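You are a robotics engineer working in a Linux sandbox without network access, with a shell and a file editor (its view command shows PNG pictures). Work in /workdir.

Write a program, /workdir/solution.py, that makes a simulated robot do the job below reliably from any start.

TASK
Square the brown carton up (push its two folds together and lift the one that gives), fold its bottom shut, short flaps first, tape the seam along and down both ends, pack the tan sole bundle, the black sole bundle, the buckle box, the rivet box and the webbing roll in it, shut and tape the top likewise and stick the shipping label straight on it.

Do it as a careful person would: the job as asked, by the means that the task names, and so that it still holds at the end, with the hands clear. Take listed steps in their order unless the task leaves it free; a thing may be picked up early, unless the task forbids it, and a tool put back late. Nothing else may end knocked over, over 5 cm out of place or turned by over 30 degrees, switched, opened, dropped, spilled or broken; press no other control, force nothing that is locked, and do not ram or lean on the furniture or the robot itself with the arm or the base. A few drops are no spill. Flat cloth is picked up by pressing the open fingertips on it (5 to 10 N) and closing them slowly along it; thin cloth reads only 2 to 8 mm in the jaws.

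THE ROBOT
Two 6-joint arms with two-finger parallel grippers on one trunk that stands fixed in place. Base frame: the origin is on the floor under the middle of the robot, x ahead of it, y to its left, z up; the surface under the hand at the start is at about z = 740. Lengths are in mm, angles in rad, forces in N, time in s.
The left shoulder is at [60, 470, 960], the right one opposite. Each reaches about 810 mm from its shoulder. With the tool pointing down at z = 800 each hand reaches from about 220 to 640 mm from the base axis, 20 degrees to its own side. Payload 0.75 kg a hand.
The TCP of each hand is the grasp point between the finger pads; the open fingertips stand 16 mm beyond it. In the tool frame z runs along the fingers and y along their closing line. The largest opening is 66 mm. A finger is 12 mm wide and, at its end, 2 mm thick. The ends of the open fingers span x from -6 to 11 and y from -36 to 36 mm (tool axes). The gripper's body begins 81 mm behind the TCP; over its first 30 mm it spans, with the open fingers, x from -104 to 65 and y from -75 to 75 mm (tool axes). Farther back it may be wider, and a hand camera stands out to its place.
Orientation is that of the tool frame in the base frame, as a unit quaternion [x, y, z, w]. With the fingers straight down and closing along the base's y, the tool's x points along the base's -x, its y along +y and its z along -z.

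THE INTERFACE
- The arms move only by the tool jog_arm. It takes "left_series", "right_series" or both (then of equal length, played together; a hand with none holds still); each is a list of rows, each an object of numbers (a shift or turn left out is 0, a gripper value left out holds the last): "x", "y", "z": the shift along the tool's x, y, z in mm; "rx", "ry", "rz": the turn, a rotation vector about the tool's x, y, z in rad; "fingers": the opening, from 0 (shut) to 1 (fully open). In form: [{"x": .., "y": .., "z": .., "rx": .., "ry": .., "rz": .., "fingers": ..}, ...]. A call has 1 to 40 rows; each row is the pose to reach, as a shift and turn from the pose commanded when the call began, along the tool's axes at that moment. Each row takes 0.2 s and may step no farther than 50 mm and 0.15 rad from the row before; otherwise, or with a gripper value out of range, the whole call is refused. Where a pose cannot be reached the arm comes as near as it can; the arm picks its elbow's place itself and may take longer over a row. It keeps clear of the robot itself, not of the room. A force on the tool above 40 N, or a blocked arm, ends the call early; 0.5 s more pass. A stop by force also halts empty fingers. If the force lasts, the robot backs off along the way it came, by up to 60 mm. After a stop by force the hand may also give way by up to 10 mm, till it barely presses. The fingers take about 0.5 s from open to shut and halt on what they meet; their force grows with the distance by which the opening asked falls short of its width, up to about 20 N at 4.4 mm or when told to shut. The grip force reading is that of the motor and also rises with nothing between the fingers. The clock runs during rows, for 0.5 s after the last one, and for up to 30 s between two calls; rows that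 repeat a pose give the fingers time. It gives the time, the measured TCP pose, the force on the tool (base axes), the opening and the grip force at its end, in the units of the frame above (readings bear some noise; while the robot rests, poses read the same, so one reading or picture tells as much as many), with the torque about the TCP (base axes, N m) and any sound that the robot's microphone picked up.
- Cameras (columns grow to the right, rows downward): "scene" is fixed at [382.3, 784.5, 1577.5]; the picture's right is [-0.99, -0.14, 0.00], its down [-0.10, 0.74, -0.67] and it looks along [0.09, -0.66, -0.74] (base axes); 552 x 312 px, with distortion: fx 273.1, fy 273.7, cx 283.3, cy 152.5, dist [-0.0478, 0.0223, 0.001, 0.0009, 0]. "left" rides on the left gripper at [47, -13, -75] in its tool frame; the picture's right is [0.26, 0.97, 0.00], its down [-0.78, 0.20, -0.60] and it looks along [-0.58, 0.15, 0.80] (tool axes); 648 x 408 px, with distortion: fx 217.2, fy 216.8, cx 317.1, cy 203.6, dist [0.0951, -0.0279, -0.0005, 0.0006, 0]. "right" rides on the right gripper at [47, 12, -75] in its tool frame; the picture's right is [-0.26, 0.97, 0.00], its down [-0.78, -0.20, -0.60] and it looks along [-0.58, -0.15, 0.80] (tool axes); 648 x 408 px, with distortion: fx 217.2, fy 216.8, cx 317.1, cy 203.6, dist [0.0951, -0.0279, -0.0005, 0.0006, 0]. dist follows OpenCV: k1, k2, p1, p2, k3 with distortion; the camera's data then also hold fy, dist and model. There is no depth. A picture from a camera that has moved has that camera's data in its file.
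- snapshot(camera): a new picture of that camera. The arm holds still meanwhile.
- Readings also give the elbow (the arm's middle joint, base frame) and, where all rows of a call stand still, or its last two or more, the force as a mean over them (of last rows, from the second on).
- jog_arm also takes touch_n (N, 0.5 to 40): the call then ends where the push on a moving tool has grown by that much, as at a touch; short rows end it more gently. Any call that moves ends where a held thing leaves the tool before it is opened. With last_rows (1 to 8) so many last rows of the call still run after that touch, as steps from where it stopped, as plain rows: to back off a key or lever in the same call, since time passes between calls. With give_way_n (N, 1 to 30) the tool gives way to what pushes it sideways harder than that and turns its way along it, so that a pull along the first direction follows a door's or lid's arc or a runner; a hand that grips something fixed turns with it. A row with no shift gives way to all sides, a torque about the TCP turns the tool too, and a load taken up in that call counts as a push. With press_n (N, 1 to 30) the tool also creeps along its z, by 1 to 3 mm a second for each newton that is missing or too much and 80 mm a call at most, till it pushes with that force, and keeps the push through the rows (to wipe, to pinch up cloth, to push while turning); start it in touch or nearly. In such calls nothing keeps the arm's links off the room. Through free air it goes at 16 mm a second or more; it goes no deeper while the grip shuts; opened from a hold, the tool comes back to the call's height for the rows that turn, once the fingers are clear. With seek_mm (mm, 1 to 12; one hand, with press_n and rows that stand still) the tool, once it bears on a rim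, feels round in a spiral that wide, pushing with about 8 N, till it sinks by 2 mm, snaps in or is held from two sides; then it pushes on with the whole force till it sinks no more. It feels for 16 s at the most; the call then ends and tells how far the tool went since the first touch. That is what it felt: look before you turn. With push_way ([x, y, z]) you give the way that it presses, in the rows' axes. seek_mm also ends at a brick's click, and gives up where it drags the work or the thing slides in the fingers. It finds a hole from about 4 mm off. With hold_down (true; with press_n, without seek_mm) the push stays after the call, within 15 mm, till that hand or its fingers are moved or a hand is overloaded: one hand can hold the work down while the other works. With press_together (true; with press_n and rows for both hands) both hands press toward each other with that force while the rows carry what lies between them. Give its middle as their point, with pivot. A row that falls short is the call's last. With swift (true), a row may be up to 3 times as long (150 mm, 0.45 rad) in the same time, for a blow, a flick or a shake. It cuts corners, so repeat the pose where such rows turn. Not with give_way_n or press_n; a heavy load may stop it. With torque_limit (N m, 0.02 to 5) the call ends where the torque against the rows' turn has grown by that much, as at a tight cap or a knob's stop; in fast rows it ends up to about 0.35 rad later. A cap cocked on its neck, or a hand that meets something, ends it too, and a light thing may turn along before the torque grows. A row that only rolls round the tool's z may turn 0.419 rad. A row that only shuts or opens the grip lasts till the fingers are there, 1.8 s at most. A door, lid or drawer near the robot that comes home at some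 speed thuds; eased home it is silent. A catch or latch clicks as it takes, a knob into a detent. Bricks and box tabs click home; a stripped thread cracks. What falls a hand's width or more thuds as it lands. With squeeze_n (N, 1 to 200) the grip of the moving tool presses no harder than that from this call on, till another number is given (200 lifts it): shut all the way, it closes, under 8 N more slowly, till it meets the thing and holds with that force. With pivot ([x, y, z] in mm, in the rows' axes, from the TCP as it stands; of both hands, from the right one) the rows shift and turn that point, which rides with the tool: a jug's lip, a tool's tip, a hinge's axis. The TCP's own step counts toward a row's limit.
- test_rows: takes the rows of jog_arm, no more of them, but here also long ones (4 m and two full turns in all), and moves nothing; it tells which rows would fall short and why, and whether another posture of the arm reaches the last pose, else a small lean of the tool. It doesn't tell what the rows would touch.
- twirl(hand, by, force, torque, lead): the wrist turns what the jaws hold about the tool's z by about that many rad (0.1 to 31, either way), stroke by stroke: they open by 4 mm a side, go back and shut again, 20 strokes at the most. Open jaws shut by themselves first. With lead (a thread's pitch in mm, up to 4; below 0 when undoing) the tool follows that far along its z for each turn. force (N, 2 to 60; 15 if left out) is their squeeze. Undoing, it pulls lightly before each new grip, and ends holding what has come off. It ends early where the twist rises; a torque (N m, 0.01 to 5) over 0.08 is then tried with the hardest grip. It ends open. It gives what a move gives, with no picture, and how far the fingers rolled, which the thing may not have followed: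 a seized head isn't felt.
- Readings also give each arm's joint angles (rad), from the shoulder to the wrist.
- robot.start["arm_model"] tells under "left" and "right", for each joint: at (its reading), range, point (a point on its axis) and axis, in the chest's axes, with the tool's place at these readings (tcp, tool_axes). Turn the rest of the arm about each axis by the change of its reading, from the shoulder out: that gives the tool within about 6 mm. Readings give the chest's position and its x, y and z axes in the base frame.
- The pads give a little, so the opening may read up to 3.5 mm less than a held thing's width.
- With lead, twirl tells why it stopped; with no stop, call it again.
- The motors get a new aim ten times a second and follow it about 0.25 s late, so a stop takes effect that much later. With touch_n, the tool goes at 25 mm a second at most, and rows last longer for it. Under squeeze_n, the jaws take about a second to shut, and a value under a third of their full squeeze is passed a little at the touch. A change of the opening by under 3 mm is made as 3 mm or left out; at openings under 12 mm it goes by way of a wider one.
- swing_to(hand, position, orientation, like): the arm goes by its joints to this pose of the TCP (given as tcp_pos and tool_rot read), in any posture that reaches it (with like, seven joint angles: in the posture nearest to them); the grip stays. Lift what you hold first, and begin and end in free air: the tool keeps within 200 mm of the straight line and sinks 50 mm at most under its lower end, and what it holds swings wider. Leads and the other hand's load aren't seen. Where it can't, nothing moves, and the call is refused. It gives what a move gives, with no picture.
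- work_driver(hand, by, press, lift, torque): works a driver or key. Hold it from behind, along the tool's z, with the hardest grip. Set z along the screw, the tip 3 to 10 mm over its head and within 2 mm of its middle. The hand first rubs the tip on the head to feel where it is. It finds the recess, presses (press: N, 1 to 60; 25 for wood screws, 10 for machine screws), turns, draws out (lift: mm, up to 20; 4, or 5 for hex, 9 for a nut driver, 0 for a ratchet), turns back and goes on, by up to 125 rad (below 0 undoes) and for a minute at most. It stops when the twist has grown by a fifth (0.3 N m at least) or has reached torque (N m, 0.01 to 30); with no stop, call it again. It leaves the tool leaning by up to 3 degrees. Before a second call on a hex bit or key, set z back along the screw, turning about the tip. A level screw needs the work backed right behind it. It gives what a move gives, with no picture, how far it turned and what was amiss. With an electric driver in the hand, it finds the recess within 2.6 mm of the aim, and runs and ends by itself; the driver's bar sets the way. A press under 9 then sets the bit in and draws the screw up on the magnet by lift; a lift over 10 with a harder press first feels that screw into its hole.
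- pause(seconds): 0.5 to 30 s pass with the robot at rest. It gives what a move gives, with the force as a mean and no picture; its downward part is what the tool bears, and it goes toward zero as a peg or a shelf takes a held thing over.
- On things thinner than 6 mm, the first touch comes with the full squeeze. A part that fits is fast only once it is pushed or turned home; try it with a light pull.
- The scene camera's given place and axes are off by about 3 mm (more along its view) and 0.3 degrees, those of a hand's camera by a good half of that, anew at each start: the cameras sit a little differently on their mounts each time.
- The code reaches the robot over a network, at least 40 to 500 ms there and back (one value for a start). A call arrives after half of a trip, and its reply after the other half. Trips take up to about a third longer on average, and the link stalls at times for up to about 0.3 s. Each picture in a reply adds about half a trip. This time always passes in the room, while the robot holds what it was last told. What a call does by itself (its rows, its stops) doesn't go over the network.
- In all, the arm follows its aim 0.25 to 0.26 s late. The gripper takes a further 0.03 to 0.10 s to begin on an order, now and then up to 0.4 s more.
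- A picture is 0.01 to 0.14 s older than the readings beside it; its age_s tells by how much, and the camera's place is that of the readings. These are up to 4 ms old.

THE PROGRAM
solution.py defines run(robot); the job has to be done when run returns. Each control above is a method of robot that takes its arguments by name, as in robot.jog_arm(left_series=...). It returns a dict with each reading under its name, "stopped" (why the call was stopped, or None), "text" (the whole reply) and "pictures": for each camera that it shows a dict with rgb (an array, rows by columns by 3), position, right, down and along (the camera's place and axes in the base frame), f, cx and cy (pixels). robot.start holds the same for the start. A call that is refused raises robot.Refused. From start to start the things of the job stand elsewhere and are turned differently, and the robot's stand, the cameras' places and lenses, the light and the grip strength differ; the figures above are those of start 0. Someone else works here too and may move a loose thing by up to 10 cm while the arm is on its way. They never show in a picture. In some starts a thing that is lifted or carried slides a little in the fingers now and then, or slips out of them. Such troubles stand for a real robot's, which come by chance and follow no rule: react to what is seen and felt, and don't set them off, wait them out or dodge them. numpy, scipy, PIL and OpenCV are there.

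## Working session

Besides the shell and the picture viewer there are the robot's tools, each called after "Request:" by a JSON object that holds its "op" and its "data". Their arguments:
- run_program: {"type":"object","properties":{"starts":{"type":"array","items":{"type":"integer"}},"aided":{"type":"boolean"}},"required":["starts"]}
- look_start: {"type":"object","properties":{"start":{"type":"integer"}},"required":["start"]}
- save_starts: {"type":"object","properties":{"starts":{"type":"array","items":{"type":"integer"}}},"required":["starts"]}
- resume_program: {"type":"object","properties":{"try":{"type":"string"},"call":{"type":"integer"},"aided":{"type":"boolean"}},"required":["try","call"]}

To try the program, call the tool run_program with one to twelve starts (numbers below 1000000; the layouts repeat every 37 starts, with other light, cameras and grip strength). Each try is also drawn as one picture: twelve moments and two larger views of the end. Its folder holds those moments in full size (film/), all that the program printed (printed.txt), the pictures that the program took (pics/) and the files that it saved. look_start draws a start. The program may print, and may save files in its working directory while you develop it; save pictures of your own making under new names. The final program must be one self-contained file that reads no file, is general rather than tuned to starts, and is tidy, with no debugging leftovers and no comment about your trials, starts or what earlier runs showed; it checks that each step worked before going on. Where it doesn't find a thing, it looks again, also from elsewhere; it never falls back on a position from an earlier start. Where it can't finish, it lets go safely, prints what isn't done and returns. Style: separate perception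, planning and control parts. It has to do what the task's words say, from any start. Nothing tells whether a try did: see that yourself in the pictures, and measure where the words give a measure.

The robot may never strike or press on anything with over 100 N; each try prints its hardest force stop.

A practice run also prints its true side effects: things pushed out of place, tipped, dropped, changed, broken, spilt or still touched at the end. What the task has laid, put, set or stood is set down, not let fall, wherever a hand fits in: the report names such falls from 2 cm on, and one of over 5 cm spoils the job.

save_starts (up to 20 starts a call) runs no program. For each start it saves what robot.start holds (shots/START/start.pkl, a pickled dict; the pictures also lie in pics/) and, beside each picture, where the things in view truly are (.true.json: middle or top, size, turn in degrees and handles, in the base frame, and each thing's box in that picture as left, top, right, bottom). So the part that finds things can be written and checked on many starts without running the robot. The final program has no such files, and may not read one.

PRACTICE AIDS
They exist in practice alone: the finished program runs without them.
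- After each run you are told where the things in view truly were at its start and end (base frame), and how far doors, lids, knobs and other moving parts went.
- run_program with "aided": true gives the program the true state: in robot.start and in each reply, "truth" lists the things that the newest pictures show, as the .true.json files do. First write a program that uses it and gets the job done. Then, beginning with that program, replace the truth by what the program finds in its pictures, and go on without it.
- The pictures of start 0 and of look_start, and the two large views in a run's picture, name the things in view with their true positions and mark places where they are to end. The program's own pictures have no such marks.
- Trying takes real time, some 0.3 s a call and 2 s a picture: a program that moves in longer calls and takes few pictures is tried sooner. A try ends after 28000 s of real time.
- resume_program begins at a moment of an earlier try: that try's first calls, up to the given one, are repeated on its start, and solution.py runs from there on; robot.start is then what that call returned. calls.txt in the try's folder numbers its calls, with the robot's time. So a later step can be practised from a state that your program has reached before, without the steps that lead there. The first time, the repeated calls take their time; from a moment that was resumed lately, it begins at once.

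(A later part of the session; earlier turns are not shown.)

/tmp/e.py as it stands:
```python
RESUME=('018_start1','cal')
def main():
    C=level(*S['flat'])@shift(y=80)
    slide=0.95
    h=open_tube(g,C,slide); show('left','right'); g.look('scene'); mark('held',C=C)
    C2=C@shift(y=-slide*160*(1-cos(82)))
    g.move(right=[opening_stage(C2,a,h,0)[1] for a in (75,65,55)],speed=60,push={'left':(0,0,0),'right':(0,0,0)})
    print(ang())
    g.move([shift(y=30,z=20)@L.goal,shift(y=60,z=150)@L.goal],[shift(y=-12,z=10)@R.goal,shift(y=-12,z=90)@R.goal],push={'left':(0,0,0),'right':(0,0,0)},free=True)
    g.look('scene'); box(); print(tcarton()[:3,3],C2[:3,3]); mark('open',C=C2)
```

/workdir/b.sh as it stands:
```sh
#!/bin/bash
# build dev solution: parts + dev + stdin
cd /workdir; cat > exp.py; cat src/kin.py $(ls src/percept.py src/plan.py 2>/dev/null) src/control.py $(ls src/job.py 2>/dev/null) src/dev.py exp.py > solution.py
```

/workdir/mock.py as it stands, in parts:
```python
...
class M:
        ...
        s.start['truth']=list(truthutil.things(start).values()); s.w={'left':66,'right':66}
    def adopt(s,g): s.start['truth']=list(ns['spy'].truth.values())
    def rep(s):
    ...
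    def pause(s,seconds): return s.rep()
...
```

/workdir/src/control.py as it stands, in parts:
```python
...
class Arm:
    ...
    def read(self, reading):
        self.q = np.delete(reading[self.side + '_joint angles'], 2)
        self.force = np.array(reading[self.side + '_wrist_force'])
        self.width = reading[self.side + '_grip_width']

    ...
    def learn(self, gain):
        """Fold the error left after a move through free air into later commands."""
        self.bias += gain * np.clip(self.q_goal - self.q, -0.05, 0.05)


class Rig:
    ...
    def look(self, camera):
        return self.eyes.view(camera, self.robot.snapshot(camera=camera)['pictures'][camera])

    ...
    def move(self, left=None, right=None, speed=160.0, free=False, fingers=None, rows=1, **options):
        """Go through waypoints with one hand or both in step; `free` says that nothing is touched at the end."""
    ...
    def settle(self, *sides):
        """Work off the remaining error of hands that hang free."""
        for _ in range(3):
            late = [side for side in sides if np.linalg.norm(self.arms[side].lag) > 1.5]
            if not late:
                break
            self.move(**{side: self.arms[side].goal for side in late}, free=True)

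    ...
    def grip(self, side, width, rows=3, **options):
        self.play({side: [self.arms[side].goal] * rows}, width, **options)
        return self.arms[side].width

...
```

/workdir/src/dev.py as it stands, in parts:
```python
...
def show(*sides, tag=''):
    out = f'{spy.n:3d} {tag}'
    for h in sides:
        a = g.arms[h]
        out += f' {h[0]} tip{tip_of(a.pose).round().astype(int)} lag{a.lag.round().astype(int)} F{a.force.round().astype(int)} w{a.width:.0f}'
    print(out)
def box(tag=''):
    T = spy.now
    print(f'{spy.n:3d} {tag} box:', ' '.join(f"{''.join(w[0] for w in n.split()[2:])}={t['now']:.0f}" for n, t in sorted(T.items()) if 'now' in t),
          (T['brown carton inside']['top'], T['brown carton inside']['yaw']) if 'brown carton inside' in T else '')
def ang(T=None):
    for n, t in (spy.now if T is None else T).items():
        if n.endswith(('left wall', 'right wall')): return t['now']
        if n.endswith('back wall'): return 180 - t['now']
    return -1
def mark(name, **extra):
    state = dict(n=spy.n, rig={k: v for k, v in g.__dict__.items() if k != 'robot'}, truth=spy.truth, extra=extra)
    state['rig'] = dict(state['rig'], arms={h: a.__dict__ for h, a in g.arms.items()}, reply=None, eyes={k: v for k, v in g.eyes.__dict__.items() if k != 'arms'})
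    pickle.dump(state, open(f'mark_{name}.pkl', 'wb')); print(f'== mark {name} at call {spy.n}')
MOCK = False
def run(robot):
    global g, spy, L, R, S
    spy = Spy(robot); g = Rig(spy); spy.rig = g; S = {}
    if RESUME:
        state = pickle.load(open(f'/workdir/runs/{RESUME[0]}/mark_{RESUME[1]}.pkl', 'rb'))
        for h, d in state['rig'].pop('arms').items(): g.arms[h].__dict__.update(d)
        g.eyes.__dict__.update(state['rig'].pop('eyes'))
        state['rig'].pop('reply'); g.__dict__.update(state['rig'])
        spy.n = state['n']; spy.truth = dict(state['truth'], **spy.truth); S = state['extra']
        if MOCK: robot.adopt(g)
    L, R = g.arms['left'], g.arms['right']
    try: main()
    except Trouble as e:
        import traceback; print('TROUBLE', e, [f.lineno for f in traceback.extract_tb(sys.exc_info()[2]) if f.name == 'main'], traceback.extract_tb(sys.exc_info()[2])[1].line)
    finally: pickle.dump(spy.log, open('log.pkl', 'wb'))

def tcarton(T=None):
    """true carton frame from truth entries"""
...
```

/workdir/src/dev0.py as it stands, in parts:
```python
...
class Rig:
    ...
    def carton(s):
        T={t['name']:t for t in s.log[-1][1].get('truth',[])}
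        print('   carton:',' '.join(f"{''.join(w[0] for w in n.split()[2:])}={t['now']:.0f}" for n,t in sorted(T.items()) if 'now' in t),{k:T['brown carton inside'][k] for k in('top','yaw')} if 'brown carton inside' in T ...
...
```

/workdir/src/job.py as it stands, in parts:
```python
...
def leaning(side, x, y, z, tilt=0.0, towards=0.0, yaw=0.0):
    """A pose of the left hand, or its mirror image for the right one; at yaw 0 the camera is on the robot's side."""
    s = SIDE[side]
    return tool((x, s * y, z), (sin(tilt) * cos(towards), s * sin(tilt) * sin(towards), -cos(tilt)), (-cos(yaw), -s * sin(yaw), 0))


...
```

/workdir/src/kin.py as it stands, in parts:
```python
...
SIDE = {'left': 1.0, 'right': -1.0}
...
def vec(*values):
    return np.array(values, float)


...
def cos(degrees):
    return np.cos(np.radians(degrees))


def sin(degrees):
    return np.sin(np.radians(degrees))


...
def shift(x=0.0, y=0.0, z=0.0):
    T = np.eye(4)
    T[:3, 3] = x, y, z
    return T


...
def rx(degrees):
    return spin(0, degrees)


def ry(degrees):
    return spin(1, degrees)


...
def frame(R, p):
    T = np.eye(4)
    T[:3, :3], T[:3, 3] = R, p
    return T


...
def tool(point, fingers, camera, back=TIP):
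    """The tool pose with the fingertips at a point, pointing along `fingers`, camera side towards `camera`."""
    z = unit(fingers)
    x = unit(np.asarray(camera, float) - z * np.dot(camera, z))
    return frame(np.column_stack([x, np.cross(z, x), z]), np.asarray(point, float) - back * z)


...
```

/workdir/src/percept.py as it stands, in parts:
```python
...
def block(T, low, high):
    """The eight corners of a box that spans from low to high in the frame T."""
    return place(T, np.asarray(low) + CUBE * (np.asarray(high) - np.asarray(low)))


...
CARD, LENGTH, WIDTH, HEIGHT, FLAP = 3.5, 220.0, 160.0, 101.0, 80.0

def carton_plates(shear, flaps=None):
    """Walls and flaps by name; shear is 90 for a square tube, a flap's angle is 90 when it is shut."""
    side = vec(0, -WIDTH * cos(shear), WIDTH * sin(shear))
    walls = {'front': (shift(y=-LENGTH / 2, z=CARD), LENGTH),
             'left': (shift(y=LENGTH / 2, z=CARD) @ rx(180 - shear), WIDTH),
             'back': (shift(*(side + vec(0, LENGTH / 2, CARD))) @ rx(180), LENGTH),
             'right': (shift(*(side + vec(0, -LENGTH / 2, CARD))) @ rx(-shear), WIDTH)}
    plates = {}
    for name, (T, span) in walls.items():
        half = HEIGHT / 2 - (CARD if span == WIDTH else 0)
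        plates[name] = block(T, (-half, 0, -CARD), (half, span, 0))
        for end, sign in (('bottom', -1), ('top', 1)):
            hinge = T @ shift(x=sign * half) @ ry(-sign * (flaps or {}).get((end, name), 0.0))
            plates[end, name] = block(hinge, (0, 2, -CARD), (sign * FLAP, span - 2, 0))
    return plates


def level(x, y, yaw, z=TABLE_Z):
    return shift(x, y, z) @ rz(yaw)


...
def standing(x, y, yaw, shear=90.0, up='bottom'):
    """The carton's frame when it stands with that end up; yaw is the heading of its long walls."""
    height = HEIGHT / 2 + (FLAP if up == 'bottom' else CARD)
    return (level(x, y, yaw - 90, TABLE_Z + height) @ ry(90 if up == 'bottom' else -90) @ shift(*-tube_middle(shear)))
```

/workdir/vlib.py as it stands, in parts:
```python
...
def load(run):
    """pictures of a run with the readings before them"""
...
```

View /workdir/runs/034_start1/film.png

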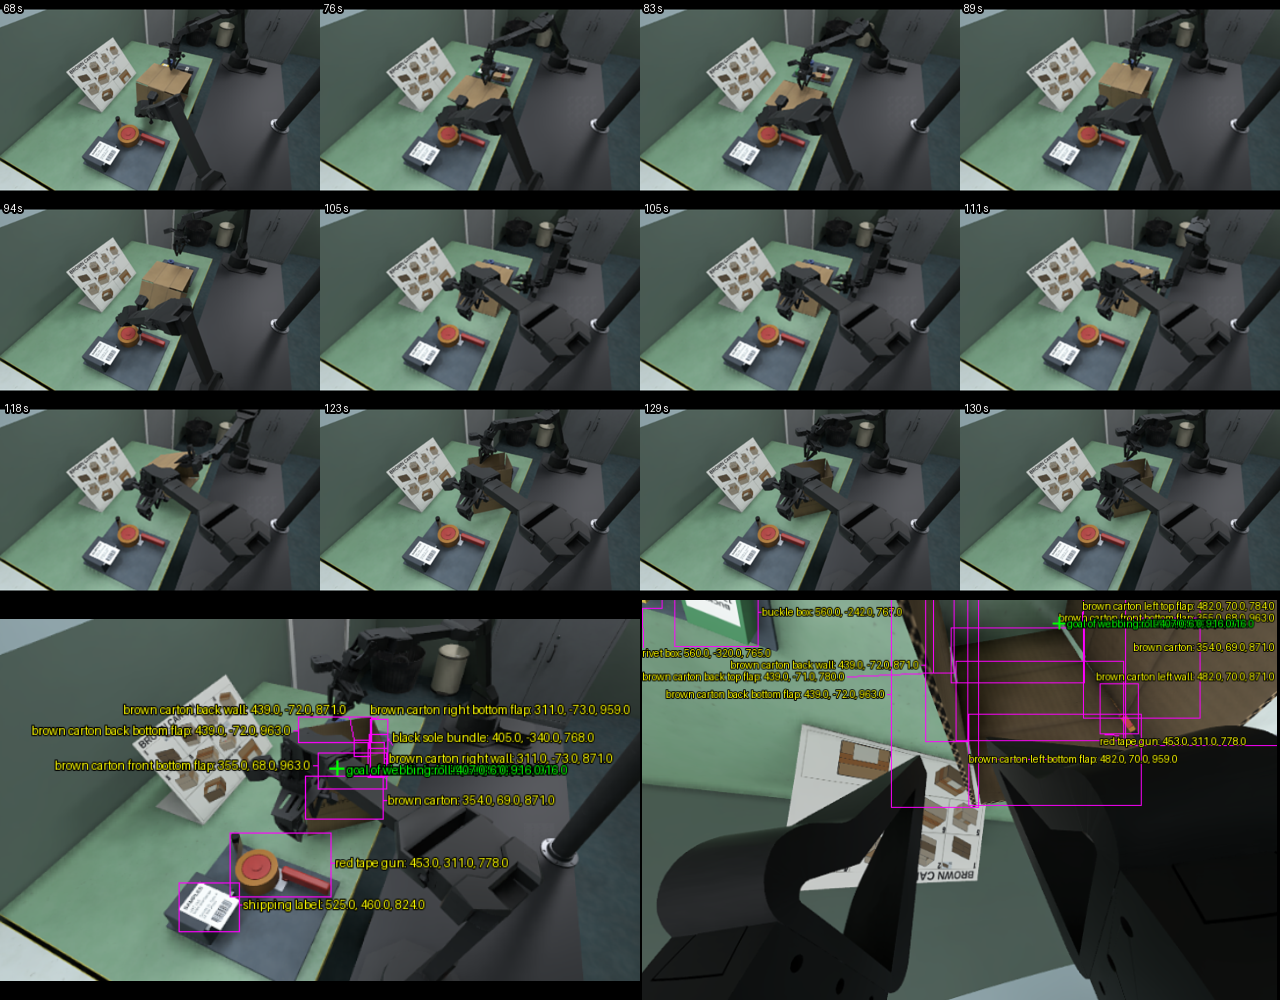

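```bash
cd /workdir; python3 -c "
import json
for t in json.load(open('shots/1/pics/000_scene.true.json'))['things']:
    t.pop('box',None); print(json.dumps(t))
" 2>&1 | cut -c1-330; tail -40 runs/034_start1/printed.txt | cut -c1-250
```

```text
{"name": "tan sole bundle", "centre": [405.0, -250.0, 768.0], "size": [54.0, 142.0, 38.0], "yaw": -87.0, "tilt": 0, "foot_top_z": [749.0, 787.0]}
{"name": "brown carton inside", "top": [395.0, 100.0, 823.0], "size": [208.0, 148.0], "yaw": -90.0}
{"name": "black sole bundle", "centre": [405.0, -340.0, 768.0], "size": [49.0, 129.0, 38.0], "yaw": -87.0, "tilt": 0, "foot_top_z": [749.0, 787.0]}
{"name": "buckle box", "centre": [560.0, -242.0, 767.0], "size": [48.0, 75.0, 36.0], "yaw": -94.0, "tilt": 0, "foot_top_z": [749.0, 785.0]}
{"name": "rivet box", "centre": [560.0, -320.0, 765.0], "size": [42.0, 60.0, 32.0], "yaw": -94.0, "tilt": 0, "foot_top_z": [749.0, 781.0]}
{"name": "webbing roll", "centre": [545.0, -403.0, 761.0], "size": [54.0, 54.0, 25.0], "yaw": -90.0, "tilt": 0, "foot_top_z": [749.0, 774.0]}
{"name": "shipping label", "centre": [525.0, 460.0, 824.0], "size": [76.0, 114.0, 0.0], "yaw": -90.0, "tilt": 0, "foot_top_z": [823.0, 825.0]}
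{"name": "brown carton right bottom flap", "centre": [353.0, -90.0, 745.0], "handles": [[320.0, -64.0, 744.0]], "moves": "turns", "axis": [0.0, 1.0, -0.03], "pivot": [393.0, -90.0, 745.0], "now": -0.0, "shut_open": [90.0, 0.0]}
{"name": "brown carton back bottom flap", "centre": [349.0, -60.0, 751.0], "handles": [[316.0, -95.0, 751.0]], "moves": "turns", "axis": [0.0, -1.0, 0.0], "pivot": [389.0, -60.0, 751.0], "now": 0.0, "shut_open": [90.0, 0.0]}
{"name": "brown carton back wall", "centre": [440.0, -60.0, 751.0], "moves": "turns", "axis": [-1.0, 0.0, 0.0], "pivot": [440.0, -170.0, 749.0], "now": 178.0, "shut_open": [90.0, 0.0]}
{"name": "sample board", "centre": [470.0, -325.0, 744.0], "size": [240.0, 300.0, 9.0], "yaw": -90.0, "tilt": 0, "foot_top_z": [740.0, 749.0]}
{"name": "brown carton left bottom flap", "centre": [353.0, 130.0, 748.0], "handles": [[320.0, 105.0, 749.0]], "moves": "turns", "axis": [0.0, -1.0, 0.03], "pivot": [393.0, 130.0, 748.0], "now": 0.0, "shut_open": [90.0, 0.0]}
{"name": "brown carton front bottom flap", "centre": [349.0, 100.0, 742.0], "handles": [[316.0, 136.0, 742.0]], "moves": "turns", "axis": [0.0, 1.0, 0.0], "pivot": [389.0, 100.0, 742.0], "now": 0.0, "shut_open": [90.0, 0.0]}
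{"name": "brown carton back top flap", "centre": [531.0, -60.0, 751.0], "handles": [[564.0, -60.0, 751.0]], "moves": "turns", "axis": [0.0, 1.0, 0.0], "pivot": [491.0, -60.0, 751.0], "now": 0.0, "shut_open": [90.0, 0.0]}
{"name": "brown carton left wall", "centre": [440.0, 130.0, 748.0], "moves": "turns", "axis": [-1.0, 0.0, 0.0], "pivot": [440.0, 50.0, 749.0], "now": 2.0, "shut_open": [90.0, 0.0]}
{"name": "brown carton left top flap", "centre": [527.0, 130.0, 748.0], "handles": [[560.0, 130.0, 748.0]], "moves": "turns", "axis": [0.0, 1.0, -0.03], "pivot": [487.0, 130.0, 748.0], "now": 0.0, "shut_open": [90.0, 0.0]}
 59  r tip[305 -88 877] lag[ 0  2 -2] F[ 0  2 -1] w40
2.6
 65  r tip[360 -65 878] lag[ 0 -1 -1] F[ 0 -3  2] w3
 65  box: bbf=0 btf=0 bw=124 fbf=1 ftf=0 lbf=0 ltf=-0 lw=56 rbf=-0 ([404.0, -21.0, 823.0], -91.0)
66 axis [ 1. -0. -0.] [ 442. -128.  900.] 80.3 2.6
67 axis [ 0.9 -0.2 -0.4] [ 413. -101.  904.] 80.6 2.6
68 axis [ 0.6 -0.3 -0.8] [394. -75. 908.] 80.6 2.6
69 axis [ 0.3 -0.2 -0.9] [380. -46. 910.] 80.6 2.6
70 axis [-0.1  0.1 -1. ] [368. -12. 910.] 80.6 2.6
 70  box: bbf=-2 btf=0 bw=99 fbf=1 ftf=0 lbf=0 ltf=-0 lw=81 rbf=-0 ([413.0, 4.0, 954.0], -141.0)
axis [-0.   0.1 -1. ] [368. -11. 877.]
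 72  box: bbf=-3 btf=0 bw=99 fbf=1 ftf=0 lbf=0 ltf=-0 lw=81 rbf=-0 ([412.0, 4.0, 921.0], -141.0)
axis [ 0. -0. -1.] [364. -11. 874.]
 73  box: bbf=-1 btf=0 bw=99 fbf=1 ftf=0 lbf=0 ltf=-0 lw=81 rbf=-0 ([406.0, 8.0, 918.0], -140.0)
 73  r tip[472 -41 964] lag[-2  2  5] F[-5 -6 -2] w3
axis [-0.  0. -1.] [365. -12. 871.] [ 0.8  0.6 -0. ]
 76  box: bbf=-1 btf=0 bw=99 fbf=1 ftf=0 lbf=0 ltf=-0 lw=81 rbf=-0 rw=81 ([407.0, 6.0, 916.0], -140.0)
== mark stood at call 76
```

```bash
cd /workdir; python3 - <<'E'
s=open('src/percept.py').read()
old=s[s.index("def carton_plates"):s.index("def level(")]
new='''def wall_frames(shear):
    """For each wall a frame on the middle of its inner face (y along it, z into the tube) and its span."""
    side = vec(0, -WIDTH * cos(shear), WIDTH * sin(shear))
    return {'front': (shift(z=CARD), LENGTH),
            'left': (shift(*(side / 2 + vec(0, LENGTH / 2, CARD))) @ rx(180 - shear), WIDTH),
            'back': (shift(*(side + vec(0, 0, CARD))) @ rx(180), LENGTH),
            'right': (shift(*(side / 2 + vec(0, -LENGTH / 2, CARD))) @ rx(-shear), WIDTH)}


def carton_plates(shear, flaps=None):
    """Walls and flaps by name; shear is 90 for a square tube, a flap's angle is 90 when it is shut."""
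    plates = {}
    for name, (T, span) in wall_frames(shear).items():
        half = HEIGHT / 2 - (CARD if span == WIDTH else 0)
        plates[name] = block(T, (-half, -span / 2, -CARD), (half, span / 2, 0))
        for end, sign in (('bottom', -1), ('top', 1)):
            hinge = T @ shift(x=sign * half) @ ry(-sign * (flaps or {}).get((end, name), 0.0))
            plates[end, name] = block(hinge, (0, 2 - span / 2, -CARD), (sign * FLAP, span / 2 - 2, 0))
    return plates


def crease(shear, end, name):
    """A frame on the middle of a flap's crease: x towards the inside of the carton, z along the upright flap."""
    T, span = wall_frames(shear)[name]
    sign = -1 if end == 'bottom' else 1
    half = HEIGHT / 2 - (CARD if span == WIDTH else 0)
    return T @ shift(x=sign * half) @ frame(np.column_stack([(0, 0, 1), (0, -sign, 0), (sign, 0, 0)]), 0)


'''
open('src/percept.py','w').write(s.replace(old,new))
E
./b.sh <<'E'
RESUME=('034_start1','stood')
def main():
    C=tcarton(); a=ang(); print(a)
    for n in('left','right','front','back'):
        H=C@crease(a,'bottom',n); print(n,H[:3,3],H[:3,0],H[:3,2],np.linalg.det(H), spy.truth[f'brown carton {n} bottom flap']['pivot'])
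    g.move(right=leaning('right',330,250,1060),free=True)
    H=C@crease(a,'bottom','left')
    def at(x,z): return H@tool((x,0,z),(0,0,-1),(0,-1,0))
    def arc(a,r=55): return at(r*sin(a)-8*cos(a),r*cos(a)+4*sin(a))
    g.move(left=[at(-35,110),at(-35,55)],fingers=0,free=True); g.settle('left'); g.look('scene'); box()
    for a in (0,20,45,70,90):
        g.move(left=arc(a),speed=80); show('left'); box()
    g.move(left=at(55,100),speed=80); box('rel90')
    for d,z in((30,-17),(15,-28)):
        g.move(left=[at(d,100),at(d,z)],speed=80); show('left'); box('over')
        g.move(left=at(d,100),speed=80); box('rel')
    spy.pause(seconds=10); box('10s')
    g.look('left'); g.look('scene'); mark('left')
E
python3 mock.py 1 2>&1| head -20
```

```text
2.0
left [392.9 130.  746.4] [-0. -0. -1.] [-1. -0.  0.] 0.9999999999999994 [393.0, 130.0, 748.0]
right [393.  -90.  746.5] [0. 0. 1.] [-1. -0.  0.] 0.9999999999999994 [393.0, -90.0, 745.0]
front [389.4  99.9 743.6] [0. 0. 1.] [-1. -0.  0.] 0.9999999999999993 [389.0, 100.0, 742.0]
back [389.5 -60.  749.3] [-0. -0. -1.] [-1. -0.  0.] 0.9999999999999993 [389.0, -60.0, 751.0]
 79  box: bbf=0 btf=0 bw=178 fbf=0 ftf=0 lbf=0 ltf=0 lw=2 rbf=-0 rtf=0 rw=81 ([395.0, 100.0, 823.0], -90.0)
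 80  l tip[338 130 754] lag[0 0 0] F[0 0 0] w0
 80  box: bbf=0 btf=0 bw=178 fbf=0 ftf=0 lbf=0 ltf=0 lw=2 rbf=-0 rtf=0 rw=81 ([395.0, 100.0, 823.0], -90.0)
 81  l tip[340 130 735] lag[0 0 0] F[0 0 0] w0
 81  box: bbf=0 btf=0 bw=178 fbf=0 ftf=0 lbf=0 ltf=0 lw=2 rbf=-0 rtf=0 rw=81 ([395.0, 100.0, 823.0], -90.0)
TROUBLE the left arm cannot reach [335. 129. 713.] [998] g.move(left=arc(a),speed=80); show('left'); box()
```

```bash
cd /workdir; python3 - <<'E'
s=open('src/percept.py').read()
s=s.replace("""            hinge = T @ shift(x=sign * half) @ ry(-sign * (flaps or {}).get((end, name), 0.0))
            plates[end, name] = block(hinge, (0, 2 - span / 2, -CARD), (sign * FLAP, span / 2 - 2, 0))""",
"""            hinge = crease(shear, end, name) @ ry((flaps or {}).get((end, name), 0.0))
            plates[end, name] = block(hinge, (-CARD / 2, 2 - span / 2, 0), (CARD / 2, span / 2 - 2, FLAP))""")
s=s.replace("return T @ shift(x=sign * half) @ frame(","return T @ shift(sign * half, 0, -CARD / 2) @ frame(")
s=s.replace("for end, sign in (('bottom', -1), ('top', 1)):","for end in ('bottom', 'top'):")
open('src/percept.py','w').write(s)
s=open('src/dev.py').read()
s=s.replace("spy.truth = dict(state['truth'], **spy.truth); S = state['extra']","spy.truth = dict(state['truth'], **({} if MOCK else spy.truth)); S = state['extra']\n        if MOCK: spy.now = spy.truth")
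open('src/dev.py','w').write(s)
E
./b.sh < <(cat exp.py); python3 mock.py 1 2>&1| head -12
```

```text
80.6
left [476.5  81.6 923.4] [-0.7 -0.7 -0.1] [-0.2  0.1  1. ] 0.9999999999999978 [482.0, 70.0, 918.0]
right [337.  -92.9 915.4] [0.7 0.7 0.1] [-0.2  0.1  1. ] 0.9999999999999976 [311.0, -73.0, 918.0]
front [352.8  54.5 907.1] [ 0.8 -0.6  0.2] [-0.2  0.1  1. ] 0.9999999999999977 [354.0, 69.0, 922.0]
back [459.5 -65.2 938.6] [-0.8  0.6 -0.2] [-0.2  0.1  1. ] 0.9999999999999977 [439.0, -72.0, 922.0]
 79  box: bbf=-1 btf=0 bw=99 fbf=1 ftf=0 lbf=0 ltf=-0 lw=81 rbf=-0 rtf=0 rw=81 ([407.0, 6.0, 916.0], -140.0)
 80  l tip[473  92 978] lag[0 0 0] F[0 0 0] w0
 80  box: bbf=-1 btf=0 bw=99 fbf=1 ftf=0 lbf=0 ltf=-0 lw=81 rbf=-0 rtf=0 rw=81 ([407.0, 6.0, 916.0], -140.0)
 81  l tip[459  79 975] lag[0 0 0] F[0 0 0] w0
 81  box: bbf=-1 btf=0 bw=99 fbf=1 ftf=0 lbf=0 ltf=-0 lw=81 rbf=-0 rtf=0 rw=81 ([407.0, 6.0, 916.0], -140.0)
 82  l tip[444  63 962] lag[0 0 0] F[0 0 0] w0
 82  box: bbf=-1 btf=0 bw=99 fbf=1 ftf=0 lbf=0 ltf=-0 lw=81 rbf=-0 rtf=0 rw=81 ([407.0, 6.0, 916.0], -140.0)
```

```bash
cd /workdir; sed -i "s/truth=spy.truth, extra=extra)/truth=spy.truth, now=spy.now, extra=extra)/; s/if MOCK: spy.now = spy.truth/if MOCK: spy.now = state.get('now', spy.truth)/" src/dev.py; sed -i "s/s.start\['truth'\]=list(ns\['spy'\].truth.values())/s.start['truth']=list(ns['spy'].now.values())/" mock.py; cp exp.py /tmp/e.py; ./b.sh < /tmp/e.py
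```

```text
(no output)
```

Request:
{"op": "resume_program", "data": {"try": "runs/034_start1", "call": 76, "aided": true}}

```text
start 1: the program ran to its end; ended at 132 s after 1 calls; force stops 0; side effects: none; picture: runs/035_start1/film.png
truly, at the start (base frame, mm): tan sole bundle middle [405.0, -250.0, 768.0], turned -87.0 degrees; brown carton inside top [395.0, 100.0, 823.0], turned -90.0 degrees; black sole bundle middle [405.0, -340.0, 768.0], turned -87.0 degrees; buckle box middle [560.0, -242.0, 767.0], turned -94.0 degrees; rivet box middle [560.0, -320.0, 765.0], turned -94.0 degrees; webbing roll middle [545.0, -403.0, 761.0], turned -90.0 degrees; shipping label middle [525.0, 460.0, 824.0], turned -90.0 degrees; brown carton right bottom flap middle [353.0, -90.0, 745.0], turned to -0.0 degrees (shut 90.0, open 0.0); brown carton back bottom flap middle [349.0, -60.0, 751.0], turned to 0.0 degrees (shut 90.0, open 0.0); brown carton back wall middle [440.0, -60.0, 751.0], turned to 178.0 degrees (shut 90.0, open 0.0); sample board middle [470.0, -325.0, 744.0], turned -90.0 degrees; brown carton left bottom flap middle [353.0, 130.0, 748.0], turned to 0.0 degrees (shut 90.0, open 0.0); brown carton front bottom flap middle [349.0, 100.0, 742.0], turned to 0.0 degrees (shut 90.0, open 0.0); brown carton back top flap middle [531.0, -60.0, 751.0], turned to 0.0 degrees (shut 90.0, open 0.0); brown carton left wall middle [440.0, 130.0, 748.0], turned to 2.0 degrees (shut 90.0, open 0.0); brown carton left top flap middle [527.0, 130.0, 748.0], turned to 0.0 degrees (shut 90.0, open 0.0)
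truly, at the end (base frame, mm): brown carton middle [354.0, 69.0, 871.0], turned -140.0 degrees; tan sole bundle middle [405.0, -250.0, 768.0], turned -87.0 degrees; brown carton inside top [407.0, 6.0, 916.0], turned -140.0 degrees; black sole bundle middle [405.0, -340.0, 768.0], turned -87.0 degrees; buckle box middle [560.0, -242.0, 767.0], turned -94.0 degrees; rivet box middle [560.0, -320.0, 765.0], turned -94.0 degrees; shipping label middle [525.0, 460.0, 824.0], turned -90.0 degrees; brown carton right bottom flap middle [311.0, -73.0, 959.0], turned to -0.0 degrees (shut 90.0, open 0.0); brown carton front bottom flap middle [355.0, 68.0, 963.0], turned to 0.9 degrees (shut 90.0, open 0.0); brown carton back bottom flap middle [439.0, -72.0, 963.0], turned to -1.0 degrees (shut 90.0, open 0.0); brown carton left bottom flap middle [482.0, 70.0, 959.0], turned to 0.0 degrees (shut 90.0, open 0.0); red tape gun middle [453.0, 311.0, 778.0], turned 0.0 degrees; brown carton right wall middle [311.0, -73.0, 871.0], turned to 80.6 degrees (shut 90.0, open 0.0); brown carton back wall middle [439.0, -72.0, 871.0], turned to 99.4 degrees (shut 90.0, open 0.0); brown carton left wall middle [482.0, 70.0, 871.0], turned to 80.6 degrees (shut 90.0, open 0.0); tape and label board middle [460.0, 385.0, 744.0], turned -90.0 degrees
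truly, parts that move: brown carton right bottom flap turns from 90 (shut) to 0 (open) degrees: -0 at the start, -0 to -0 on the way, -0 at the end; brown carton back bottom flap turns from 90 (shut) to 0 (open) degrees: 0 at the start, -2.6 to 1.3 on the way, -1 at the end; brown carton back wall turns from 90 (shut) to 0 (open) degrees: 178 at the start, 99.4 to 178 on the way, 99.4 at the end; brown carton left bottom flap turns from 90 (shut) to 0 (open) degrees: 0 at the start, 0 to 0 on the way, 0 at the end; brown carton front bottom flap turns from 90 (shut) to 0 (open) degrees: 0 at the start, 0 to 0.9 on the way, 0.9 at the end; brown carton back top flap turns from 90 (shut) to 0 (open) degrees: 0 at the start, 0 to 0.1 on the way, 0.1 at the end; brown carton left wall turns from 90 (shut) to 0 (open) degrees: 2 at the start, 2 to 80.6 on the way, 80.6 at the end; brown carton left top flap turns from 90 (shut) to 0 (open) degrees: 0 at the start, 0 to 0 on the way, 0 at the end
80.6
left [482.2  70.3 918.6] [-0.9 -0.5 -0. ] [ 0. -0.  1.] 1.0000000000000002 [482.0, 70.0, 918.0]
right [311.  -73.3 918.4] [0.9 0.5 0. ] [ 0. -0.  1.] 1.0 [311.0, -73.0, 918.0]
front [354.6  68.6 922.1] [ 0.6 -0.8 -0. ] [ 0. -0.  1.] 1.0000000000000002 [354.0, 69.0, 922.0]
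back [438.6 -71.6 921.9] [-0.6  0.8  0. ] [ 0. -0.  1.] 1.0 [439.0, -72.0, 922.0]
TROUBLE the left arm cannot reach [ 483.  127. 1039.] [997] g.move(left=[at(-35,110),at(-35,55)],fingers=0,free=True); g.settle('left'); g.look('scene'); box()
```

```bash
cd /workdir; ./b.sh <<'E'
RESUME=('034_start1','stood')
def main():
    C=tcarton() if not MOCK else standing(397,-2,40,80.6); a=ang()
    H=C@crease(a,'bottom','right')
    def at(x,z): return H@tool((x,0,z),(0,0,-1),(0,1,0))
    def arc(a,r=55): return at(r*sin(a)-8*cos(a),r*cos(a)+4*sin(a))
    g.move(left=leaning('left',330,400,1060),right=at(-35,110),fingers=0,free=True)
    g.move(right=at(-35,55),fingers=0,free=True); g.settle('right'); g.look('scene'); box()
    for a in (0,20,45,70,90):
        g.move(right=arc(a),speed=80); show('right'); box()
    g.move(right=at(55,100),speed=80); box('rel90')
    for d,z in((30,-17),(15,-28)):
        g.move(right=[at(d,100),at(d,z)],speed=80); show('right'); box('over')
        g.move(right=at(d,100),speed=80); box('rel')
    spy.pause(seconds=10); box('10s')
    g.look('right'); g.look('scene'); mark('right')
E
python3 mock.py 1 2>&1| grep -i -E -A3 "trouble|row|error"
```

```text
(no output)
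```

Request:
{"op": "resume_program", "data": {"try": "runs/034_start1", "call": 76, "aided": true}}

```text
start 1: the program ran to its end; ended at 166 s after 19 calls; force stops 0; side effects: none; picture: runs/036_start1/film.png
truly, at the start (base frame, mm): tan sole bundle middle [405.0, -250.0, 768.0], turned -87.0 degrees; brown carton inside top [395.0, 100.0, 823.0], turned -90.0 degrees; black sole bundle middle [405.0, -340.0, 768.0], turned -87.0 degrees; buckle box middle [560.0, -242.0, 767.0], turned -94.0 degrees; rivet box middle [560.0, -320.0, 765.0], turned -94.0 degrees; webbing roll middle [545.0, -403.0, 761.0], turned -90.0 degrees; shipping label middle [525.0, 460.0, 824.0], turned -90.0 degrees; brown carton right bottom flap middle [353.0, -90.0, 745.0], turned to -0.0 degrees (shut 90.0, open 0.0); brown carton back bottom flap middle [349.0, -60.0, 751.0], turned to 0.0 degrees (shut 90.0, open 0.0); brown carton back wall middle [440.0, -60.0, 751.0], turned to 178.0 degrees (shut 90.0, open 0.0); sample board middle [470.0, -325.0, 744.0], turned -90.0 degrees; brown carton left bottom flap middle [353.0, 130.0, 748.0], turned to 0.0 degrees (shut 90.0, open 0.0); brown carton front bottom flap middle [349.0, 100.0, 742.0], turned to 0.0 degrees (shut 90.0, open 0.0); brown carton back top flap middle [531.0, -60.0, 751.0], turned to 0.0 degrees (shut 90.0, open 0.0); brown carton left wall middle [440.0, 130.0, 748.0], turned to 2.0 degrees (shut 90.0, open 0.0); brown carton left top flap middle [527.0, 130.0, 748.0], turned to 0.0 degrees (shut 90.0, open 0.0)
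truly, at the end (base frame, mm): brown carton middle [421.0, 111.0, 871.0], turned -139.0 degrees; tan sole bundle middle [405.0, -250.0, 768.0], turned -87.0 degrees; brown carton inside top [475.0, 49.0, 916.0], turned -139.0 degrees; black sole bundle middle [405.0, -340.0, 768.0], turned -87.0 degrees; webbing roll middle [545.0, -403.0, 761.0], turned -90.0 degrees; shipping label middle [525.0, 460.0, 824.0], turned -90.0 degrees; brown carton right bottom flap middle [380.0, -31.0, 959.0], turned to 1.4 degrees (shut 90.0, open 0.0); brown carton right wall middle [379.0, -32.0, 871.0], turned to 80.5 degrees (shut 90.0, open 0.0); brown carton back bottom flap middle [507.0, -29.0, 963.0], turned to -1.0 degrees (shut 90.0, open 0.0); brown carton front bottom flap middle [422.0, 110.0, 963.0], turned to 0.9 degrees (shut 90.0, open 0.0); brown carton back wall middle [507.0, -29.0, 871.0], turned to 99.5 degrees (shut 90.0, open 0.0); brown carton right top flap middle [379.0, -32.0, 784.0], turned to 0.0 degrees (shut 90.0, open 0.0); brown carton back top flap middle [507.0, -29.0, 780.0], turned to -0.2 degrees (shut 90.0, open 0.0); brown carton front top flap middle [421.0, 111.0, 780.0], turned to 0.4 degrees (shut 90.0, open 0.0); brown carton left wall middle [549.0, 114.0, 871.0], turned to 80.5 degrees (shut 90.0, open 0.0); red tape gun middle [453.0, 311.0, 778.0], turned 0.0 degrees
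truly, parts that move: brown carton right bottom flap turns from 90 (shut) to 0 (open) degrees: -0 at the start, -0 to 3.5 on the way, 1.4 at the end; brown carton back bottom flap turns from 90 (shut) to 0 (open) degrees: 0 at the start, -1 to 0 on the way, -1 at the end; brown carton back wall turns from 90 (shut) to 0 (open) degrees: 178 at the start, 99.4 to 178 on the way, 99.5 at the end; brown carton left bottom flap turns from 90 (shut) to 0 (open) degrees: 0 at the start, 0 to 0 on the way, 0 at the end; brown carton front bottom flap turns from 90 (shut) to 0 (open) degrees: 0 at the start, 0 to 0.9 on the way, 0.9 at the end; brown carton back top flap turns from 90 (shut) to 0 (open) degrees: 0 at the start, -0.2 to 0.1 on the way, -0.2 at the end; brown carton left wall turns from 90 (shut) to 0 (open) degrees: 2 at the start, 2 to 80.6 on the way, 80.5 at the end; brown carton left top flap turns from 90 (shut) to 0 (open) degrees: 0 at the start, 0 to 0 on the way, -0 at the end
 82  box: bbf=-1 btf=0 bw=99 fbf=1 ftf=0 lbf=0 ltf=-0 lw=81 rbf=-0 rw=81 ([407.0, 6.0, 916.0], -140.0)
 83  r tip[306 -77 980] lag[1 0 6] F[-4 -5 -1] w0
 83  box: bbf=-1 btf=0 bw=99 fbf=1 ftf=0 lbf=0 ltf=-0 lw=81 rbf=1 rw=81 ([409.0, 7.0, 916.0], -140.0)
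 84  r tip[323 -67 978] lag[2 0 7] F[-4 -6 -2] w0
 84  box: bbf=-1 btf=0 bw=100 fbf=1 ftf=0 lbf=0 ltf=-0 lw=80 rbf=2 rw=80 ([424.0, 18.0, 916.0], -140.0)
 85  r tip[341 -56 967] lag[1 0 7] F[-3 -5 -1] w0
 85  box: bbf=-1 btf=0 bw=100 fbf=1 ftf=0 lbf=0 ltf=-0 lw=80 rbf=2 rw=80 ([446.0, 31.0, 916.0], -139.0)
 86  r tip[354 -47 949] lag[1 1 8] F[-5 -6 -1] w0
 86  box: bbf=-1 btf=0 bw=100 fbf=1 ftf=0 lbf=0 ltf=-0 lw=80 rbf=2 rw=80 ([467.0, 43.0, 916.0], -139.0)
 87  r tip[360 -43 931] lag[2 2 9] F[0 0 2] w0
 87  box: bbf=-1 btf=0 bw=100 fbf=1 ftf=0 lbf=0 ltf=-0 lw=80 rbf=2 rw=80 ([475.0, 48.0, 916.0], -139.0)
 88 rel90 box: bbf=-1 btf=0 bw=100 fbf=1 ftf=0 lbf=0 lw=80 rbf=2 rw=80 ([475.0, 49.0, 916.0], -139.0)
 89  r tip[339 -55 909] lag[2 3 8] F[1 0 5] w0
 89 over box: bbf=-1 btf=0 bw=100 fbf=1 ftf=0 lbf=0 ltf=-0 lw=80 rbf=2 rw=80 ([475.0, 49.0, 916.0], -139.0)
 90 rel box: bbf=-1 btf=0 bw=100 fbf=1 ftf=0 lbf=0 lw=80 rbf=1 rw=80 ([475.0, 49.0, 916.0], -139.0)
 91  r tip[330 -59 907] lag[ 6  6 17] F[ 2  3 12] w0
 91 over box: bbf=-1 btf=-0 bw=100 fbf=1 ftf=0 lbf=0 ltf=-0 lw=80 rbf=4 rw=80 ([475.0, 49.0, 916.0], -139.0)
 92 rel box: bbf=-1 btf=-0 bw=100 fbf=1 ftf=0 lbf=0 lw=80 rbf=1 rw=80 ([475.0, 49.0, 916.0], -139.0)
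 93 10s box: bbf=-1 btf=-0 bw=100 fbf=1 ftf=0 lbf=0 lw=80 rbf=1 rw=80 ([475.0, 49.0, 916.0], -139.0)
== mark right at call 95
```

```bash
cd /workdir; cat > jl.py <<'E'
"""jl.py run side from to : joint errors, way, bias (mrad)"""
import sys,pickle,numpy as np
np.set_printoptions(precision=1,suppress=True,linewidth=200)
L=pickle.load(open(f'/workdir/runs/{sys.argv[1]}/log.pkl','rb')); h=sys.argv[2]; prev=None
for e in L:
    if not e['arms'] or h+'_joint angles' not in e['reply']: continue
    a=e['arms'][h]; q=np.delete(e['reply'][h+'_joint angles'],2)
    if int(sys.argv[3])<=e['n']<=int(sys.argv[4]) and prev is not None: print(e['n'],'err',np.round((q-a['q_goal'])*1e3).astype(int),'way',a['way'],'bias',np.round(a['bias']*1e3).astype(int),'moved',np.round((q-prev)*1e3).astype(int))
    prev=q
E
python3 jl.py 036_start1 right 76 95; grep -n "joint angles" -m2 runs/036_start1/calls.txt | cut -c1-200
```

```text
78 err [  2 -10   6  -1  -4   3] way [ 1.  1.  1.  1. -1.  1.] bias [ 3 -6  3 -4 -3  6] moved [   1    4  175   -9 -180    7]
79 err [ 2  0  8 -2 -4  3] way [ 1.  1.  1.  1. -1.  1.] bias [ 2  1 -2 -4  0  4] moved [ 0 10  2 -1  0  0]
80 err [ 2  5  8 -1  0  3] way [ 1.  1.  1.  1. -1.  1.] bias [ 0  1 -7 -2  3  1] moved [0 5 0 1 4 0]
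81 err [ 2  5 -1  3  0  3] way [ 1.  1.  1.  1. -1.  1.] bias [ -1  -2 -13  -2   3  -1] moved [ 0  0 -9  4  0  0]
83 err [-4 -9 -7  3  2 -7] way [-1.  1. -1.  1.  1. -1.] bias [ -2  -5 -13  -4   2  -3] moved [ -34   70 -133    0   45  -38]
84 err [ -5  -8 -10   3   3  -9] way [-1.  1. -1.  1.  1. -1.] bias [ -2  -5 -13  -4   2  -3] moved [-20  67 -99   0  32 -21]
85 err [-3 -9 -8  3  4 -7] way [-1.  1. -1.  1.  1. -1.] bias [ -2  -5 -13  -4   2  -3] moved [-17  80 -94   0  15 -17]
86 err [ -2 -10  -8   5   2  -1] way [-1.  1. -1.  1. -1. -1.] bias [ -2  -5 -13  -4   2  -3] moved [-12  64 -46   2 -21  -7]
87 err [ -1  -6 -19   1  11   0] way [-1.  1.  1.  1. -1. -1.] bias [ -2  -5 -13  -4   2  -3] moved [ -4  35  -2  -4 -31  -4]
88 err [-4 -8 -8  1  1 -5] way [-1.   1.  -1.   1.   1.  -0.9] bias [ -2  -5 -13  -4   2  -3] moved [  -3   28 -363    0  335   -5]
89 err [ -1  -7 -15   1   4  -1] way [ 1.   1.   1.   1.  -1.   0.9] bias [ -2  -5 -13  -4   2  -3] moved [  24 -103  566    0 -466   24]
90 err [ -1  -4 -12   1   3  -1] way [ 0.9  1.  -1.   1.   1.   1. ] bias [ -2  -5 -13  -4   2  -3] moved [   0  -21 -351    0  375    0]
91 err [  0 -20 -23  -8  -3   3] way [ 1.   1.   1.   1.  -1.   0.9] bias [ -2  -5 -13  -4   2  -3] moved [  14  -29  443   -9 -446   18]
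92 err [  0  -3 -11  -2   0   5] way [ 0.9  1.  -1.   1.   1.   1. ] bias [ -2  -5 -13  -4   2  -3] moved [   0  -32 -338    6  403    2]
93 err [  0  -1 -20  -2   3   5] way [ 0.9  1.  -1.   1.   1.   1. ] bias [ -2  -5 -13  -4   2  -3] moved [ 0  2 -9  0  3  0]
```

```bash
cd /workdir; python3 - <<'E'
s=open('src/control.py').read()
s=s.replace("""        self.bias += gain * np.clip(self.q_goal - self.q, -0.05, 0.05)
""","""        self.bias += gain * np.clip(self.q_goal - self.q, -0.05, 0.05) * (np.abs(self.way) == 1)
        self.q_goal = self.q.copy()
""")
open('src/control.py','w').write(s)
E
./b.sh <<'E'
RESUME=('034_start1','stood')
def main():
    C=tcarton() if not MOCK else standing(397,-2,40,80.6); a=ang()
    G=crease(a,'bottom','front')@tool((0,0,45),(0,sin(20),-cos(20)),(0,-1,0))
    print((C@G)[:3,2],(C@G)[:3,0])
    g.move(left=C@G@shift(z=-60),right=leaning('right',330,300,1060),fingers={'left':40,'right':66},free=True); g.settle('left'); show('left')
    g.move(left=C@G,speed=80,free=True); g.settle('left'); print(g.grip('left',0)); show('left')
    B=standing(410,0,90,a); up=shift(z=15)
    g.move(left=[up@C@G,up@B@G],speed=100,free=True); box(); g.move(left=B@G,speed=40); g.grip('left',30)
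    g.move(left=[L.goal@shift(z=-55),leaning('left',400,200,1050)],free=True); g.look('scene'); box(); mark('y')
    C=tcarton() if not MOCK else B
    H={s:C@crease(a,'bottom',s) for s in SIDE}
    def at(x,z,t=10): return {s:H[s]@tool((x,0,z),(sin(t),0,-cos(t)),(-1,0,0)) for s in SIDE}
    def arc(a,r=55): return at(r*sin(a)-10*cos(a),r*cos(a)+3*sin(a))
    g.move(**at(-35,95),fingers=30,free=True); g.move(**at(-35,55),free=True); g.settle('left','right'); g.look('scene'); box()
    for k in (0,20,45,70,90):
        g.move(**arc(k),speed=80); show('left','right'); box()
    g.look('scene')
    g.move(**at(40,95),speed=80); box('rel90')
    spy.pause(seconds=10); box('10s')
    g.look('right'); g.look('scene'); mark('short')
E
python3 mock.py 1 2>&1| grep -v box
```

```text
[ 0.3  0.2 -0.9] [-0.7 -0.6 -0.3]
 77  l tip[ 339   55 1022] lag[0 0 0] F[0 0 0] w40
0.0
 79  l tip[355  68 966] lag[0 0 0] F[0 0 0] w0
```

```bash
cd /workdir; python3 mock.py 1 2>&1| grep -i -E -A3 "trouble|row|error"
```

```text
TROUBLE the left arm cannot reach [339.  33. 996.] [997] g.move(left=[up@C@G,up@B@G],speed=100,free=True); box(); g.move(left=B@G,speed=40); g.grip('left',30)
```

```bash
cd /workdir; sed -i 's/(0,sin(20),-cos(20)),(0,-1,0))/(0,-sin(20),-cos(20)),(0,-1,0))/' exp.py; cp exp.py /tmp/e.py; ./b.sh < /tmp/e.py; python3 mock.py 1 2>&1| grep -i -E -A3 "trouble|row|error"
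```

```text
(no output)
```

Request:
{"op": "resume_program", "data": {"try": "runs/034_start1", "call": 76, "aided": true}}

```text
start 1: the program ran to its end; ended at 176 s after 28 calls; force stops 0; side effects: carton left bottom is still touched; carton right bottom is still touched; carton back bottom is still touched; carton front bottom is still touched; picture: runs/037_start1/film.png
truly, at the start (base frame, mm): tan sole bundle middle [405.0, -250.0, 768.0], turned -87.0 degrees; brown carton inside top [395.0, 100.0, 823.0], turned -90.0 degrees; black sole bundle middle [405.0, -340.0, 768.0], turned -87.0 degrees; buckle box middle [560.0, -242.0, 767.0], turned -94.0 degrees; rivet box middle [560.0, -320.0, 765.0], turned -94.0 degrees; webbing roll middle [545.0, -403.0, 761.0], turned -90.0 degrees; shipping label middle [525.0, 460.0, 824.0], turned -90.0 degrees; brown carton right bottom flap middle [353.0, -90.0, 745.0], turned to -0.0 degrees (shut 90.0, open 0.0); brown carton back bottom flap middle [349.0, -60.0, 751.0], turned to 0.0 degrees (shut 90.0, open 0.0); brown carton back wall middle [440.0, -60.0, 751.0], turned to 178.0 degrees (shut 90.0, open 0.0); sample board middle [470.0, -325.0, 744.0], turned -90.0 degrees; brown carton left bottom flap middle [353.0, 130.0, 748.0], turned to 0.0 degrees (shut 90.0, open 0.0); brown carton front bottom flap middle [349.0, 100.0, 742.0], turned to 0.0 degrees (shut 90.0, open 0.0); brown carton back top flap middle [531.0, -60.0, 751.0], turned to 0.0 degrees (shut 90.0, open 0.0); brown carton left wall middle [440.0, 130.0, 748.0], turned to 2.0 degrees (shut 90.0, open 0.0); brown carton left top flap middle [527.0, 130.0, 748.0], turned to 0.0 degrees (shut 90.0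, open 0.0)
truly, at the end (base frame, mm): brown carton middle [334.0, 8.0, 949.0], turned -51.0 degrees; brown carton inside top [398.0, 59.0, 993.0], turned -51.0 degrees; black sole bundle middle [405.0, -340.0, 768.0], turned -87.0 degrees; shipping label middle [525.0, 460.0, 824.0], turned -90.0 degrees; brown carton right bottom flap middle [486.0, -84.0, 1034.0], turned to 10.3 degrees (shut 90.0, open 0.0); brown carton left bottom flap middle [345.0, 75.0, 1036.0], turned to 9.8 degrees (shut 90.0, open 0.0); brown carton right wall middle [484.0, -91.0, 947.0], turned to 41.3 degrees (shut 90.0, open 0.0); brown carton left wall middle [345.0, 83.0, 949.0], turned to 41.3 degrees (shut 90.0, open 0.0); brown carton front bottom flap middle [329.0, 2.0, 1040.0], turned to -10.4 degrees (shut 90.0, open 0.0); brown carton back bottom flap middle [502.0, -11.0, 1038.0], turned to -11.0 degrees (shut 90.0, open 0.0); brown carton back wall middle [495.0, -16.0, 947.0], turned to 138.7 degrees (shut 90.0, open 0.0); brown carton right top flap middle [483.0, -90.0, 860.0], turned to 0.0 degrees (shut 90.0, open 0.0); brown carton left top flap middle [344.0, 83.0, 862.0], turned to -0.0 degrees (shut 90.0, open 0.0); brown carton back top flap middle [494.0, -15.0, 856.0], turned to 0.6 degrees (shut 90.0, open 0.0); brown carton front top flap middle [333.0, 8.0, 858.0], turned to 0.0 degrees (shut 90.0, open 0.0); red tape gun middle [453.0, 311.0, 778.0], turned 0.0 degrees
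truly, parts that move: brown carton right bottom flap turns from 90 (shut) to 0 (open) degrees: -0 at the start, -0 to 10.8 on the way, 10.3 at the end; brown carton back bottom flap turns from 90 (shut) to 0 (open) degrees: 0 at the start, -13.9 to 0 on the way, -11 at the end; brown carton back wall turns from 90 (shut) to 0 (open) degrees: 178 at the start, 99.4 to 178 on the way, 138.7 at the end; brown carton left bottom flap turns from 90 (shut) to 0 (open) degrees: 0 at the start, 0 to 12.9 on the way, 9.8 at the end; brown carton front bottom flap turns from 90 (shut) to 0 (open) degrees: 0 at the start, -12 to 0.9 on the way, -10.4 at the end; brown carton back top flap turns from 90 (shut) to 0 (open) degrees: 0 at the start, 0 to 1.1 on the way, 0.6 at the end; brown carton left wall turns from 90 (shut) to 0 (open) degrees: 2 at the start, 2 to 80.6 on the way, 41.3 at the end; brown carton left top flap turns from 90 (shut) to 0 (open) degrees: 0 at the start, 0 to 0 on the way, -0 at the end
[-0.3 -0.2 -0.9] [-0.7 -0.6  0.3]
 80  l tip[ 372   82 1021] lag[ 1  1 -3] F[ 6 -6  2] w40
2.3
 83  l tip[355  69 968] lag[1 0 1] F[ 1  2 -2] w2
 84  box: bbf=-1 btf=0 bw=99 fbf=-2 ftf=0 lbf=0 ltf=-0 lw=81 rbf=-0 rw=81 ([408.0, 11.0, 923.0], -90.0)
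 88  box: bbf=-1 bw=100 fbf=-0 ftf=-0 lbf=0 ltf=-0 lw=80 rbf=-0 rw=80 ([411.0, 12.0, 916.0], -90.0)
== mark y at call 88
 94  box: bbf=-1 btf=0 bw=100 fbf=-0 lbf=0 ltf=-0 lw=80 rbf=-0 rw=80 ([411.0, 12.0, 916.0], -90.0)
 95  l tip[412 121 974] lag[0 0 0] F[-4  4 -1] w30 r tip[ 409 -123  973] lag[-1 -1 -1] F[-4 -4 -2] w30
 95  box: bbf=-1 btf=0 bw=100 fbf=-0 lbf=0 ltf=-0 lw=80 rbf=-0 rw=80 ([411.0, 12.0, 916.0], -90.0)
 96  l tip[412 107 973] lag[4 6 2] F[-5  8 -1] w31 r tip[ 415 -109  972] lag[ 2 -6  1] F[-5 -6  0] w30
 96  box: bbf=-1 btf=1 bw=100 fbf=-0 lbf=9 ltf=-0 lw=80 rbf=9 rw=80 ([413.0, 12.0, 916.0], -90.0)
 97  l tip[409  86 962] lag[4 6 3] F[-7 10  1] w31 r tip[425 -93 962] lag[  9 -12   3] F[ -3 -10   2] w30
 97  box: bbf=-4 btf=1 bw=127 fbf=-4 lbf=10 ltf=-0 lw=53 rbf=10 rw=53 ([397.0, 49.0, 916.0], -63.0)
 98  l tip[405  68 946] lag[3 4 6] F[-7 10  5] w30 r tip[432 -78 946] lag[ 14 -13   6] F[-3 -9  4] w29
 98  box: bbf=-8 btf=1 bw=142 fbf=-8 lbf=11 ltf=-0 lw=38 rbf=10 rw=38 ([399.0, 63.0, 916.0], -49.0)
 99  l tip[405  63 934] lag[ 4  6 13] F[-3  8 13] w29 r tip[438 -75 934] lag[ 18 -17  13] F[-1 -9 13] w29
 99  box: bbf=-14 btf=1 bw=146 fbf=-12 lbf=13 ltf=-0 lw=34 rbf=11 rw=34 ([399.0, 67.0, 916.0], -46.0)
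101 rel90 box: bbf=-11 btf=1 bw=139 fbf=-10 ftf=0 lbf=10 ltf=-0 lw=41 rbf=10 ([397.0, 59.0, 989.0], -50.0)
102 10s box: bbf=-11 btf=1 bw=139 fbf=-10 ftf=0 lbf=10 ltf=-0 lw=41 rbf=10 ([397.0, 59.0, 993.0], -51.0)
== mark short at call 104
```

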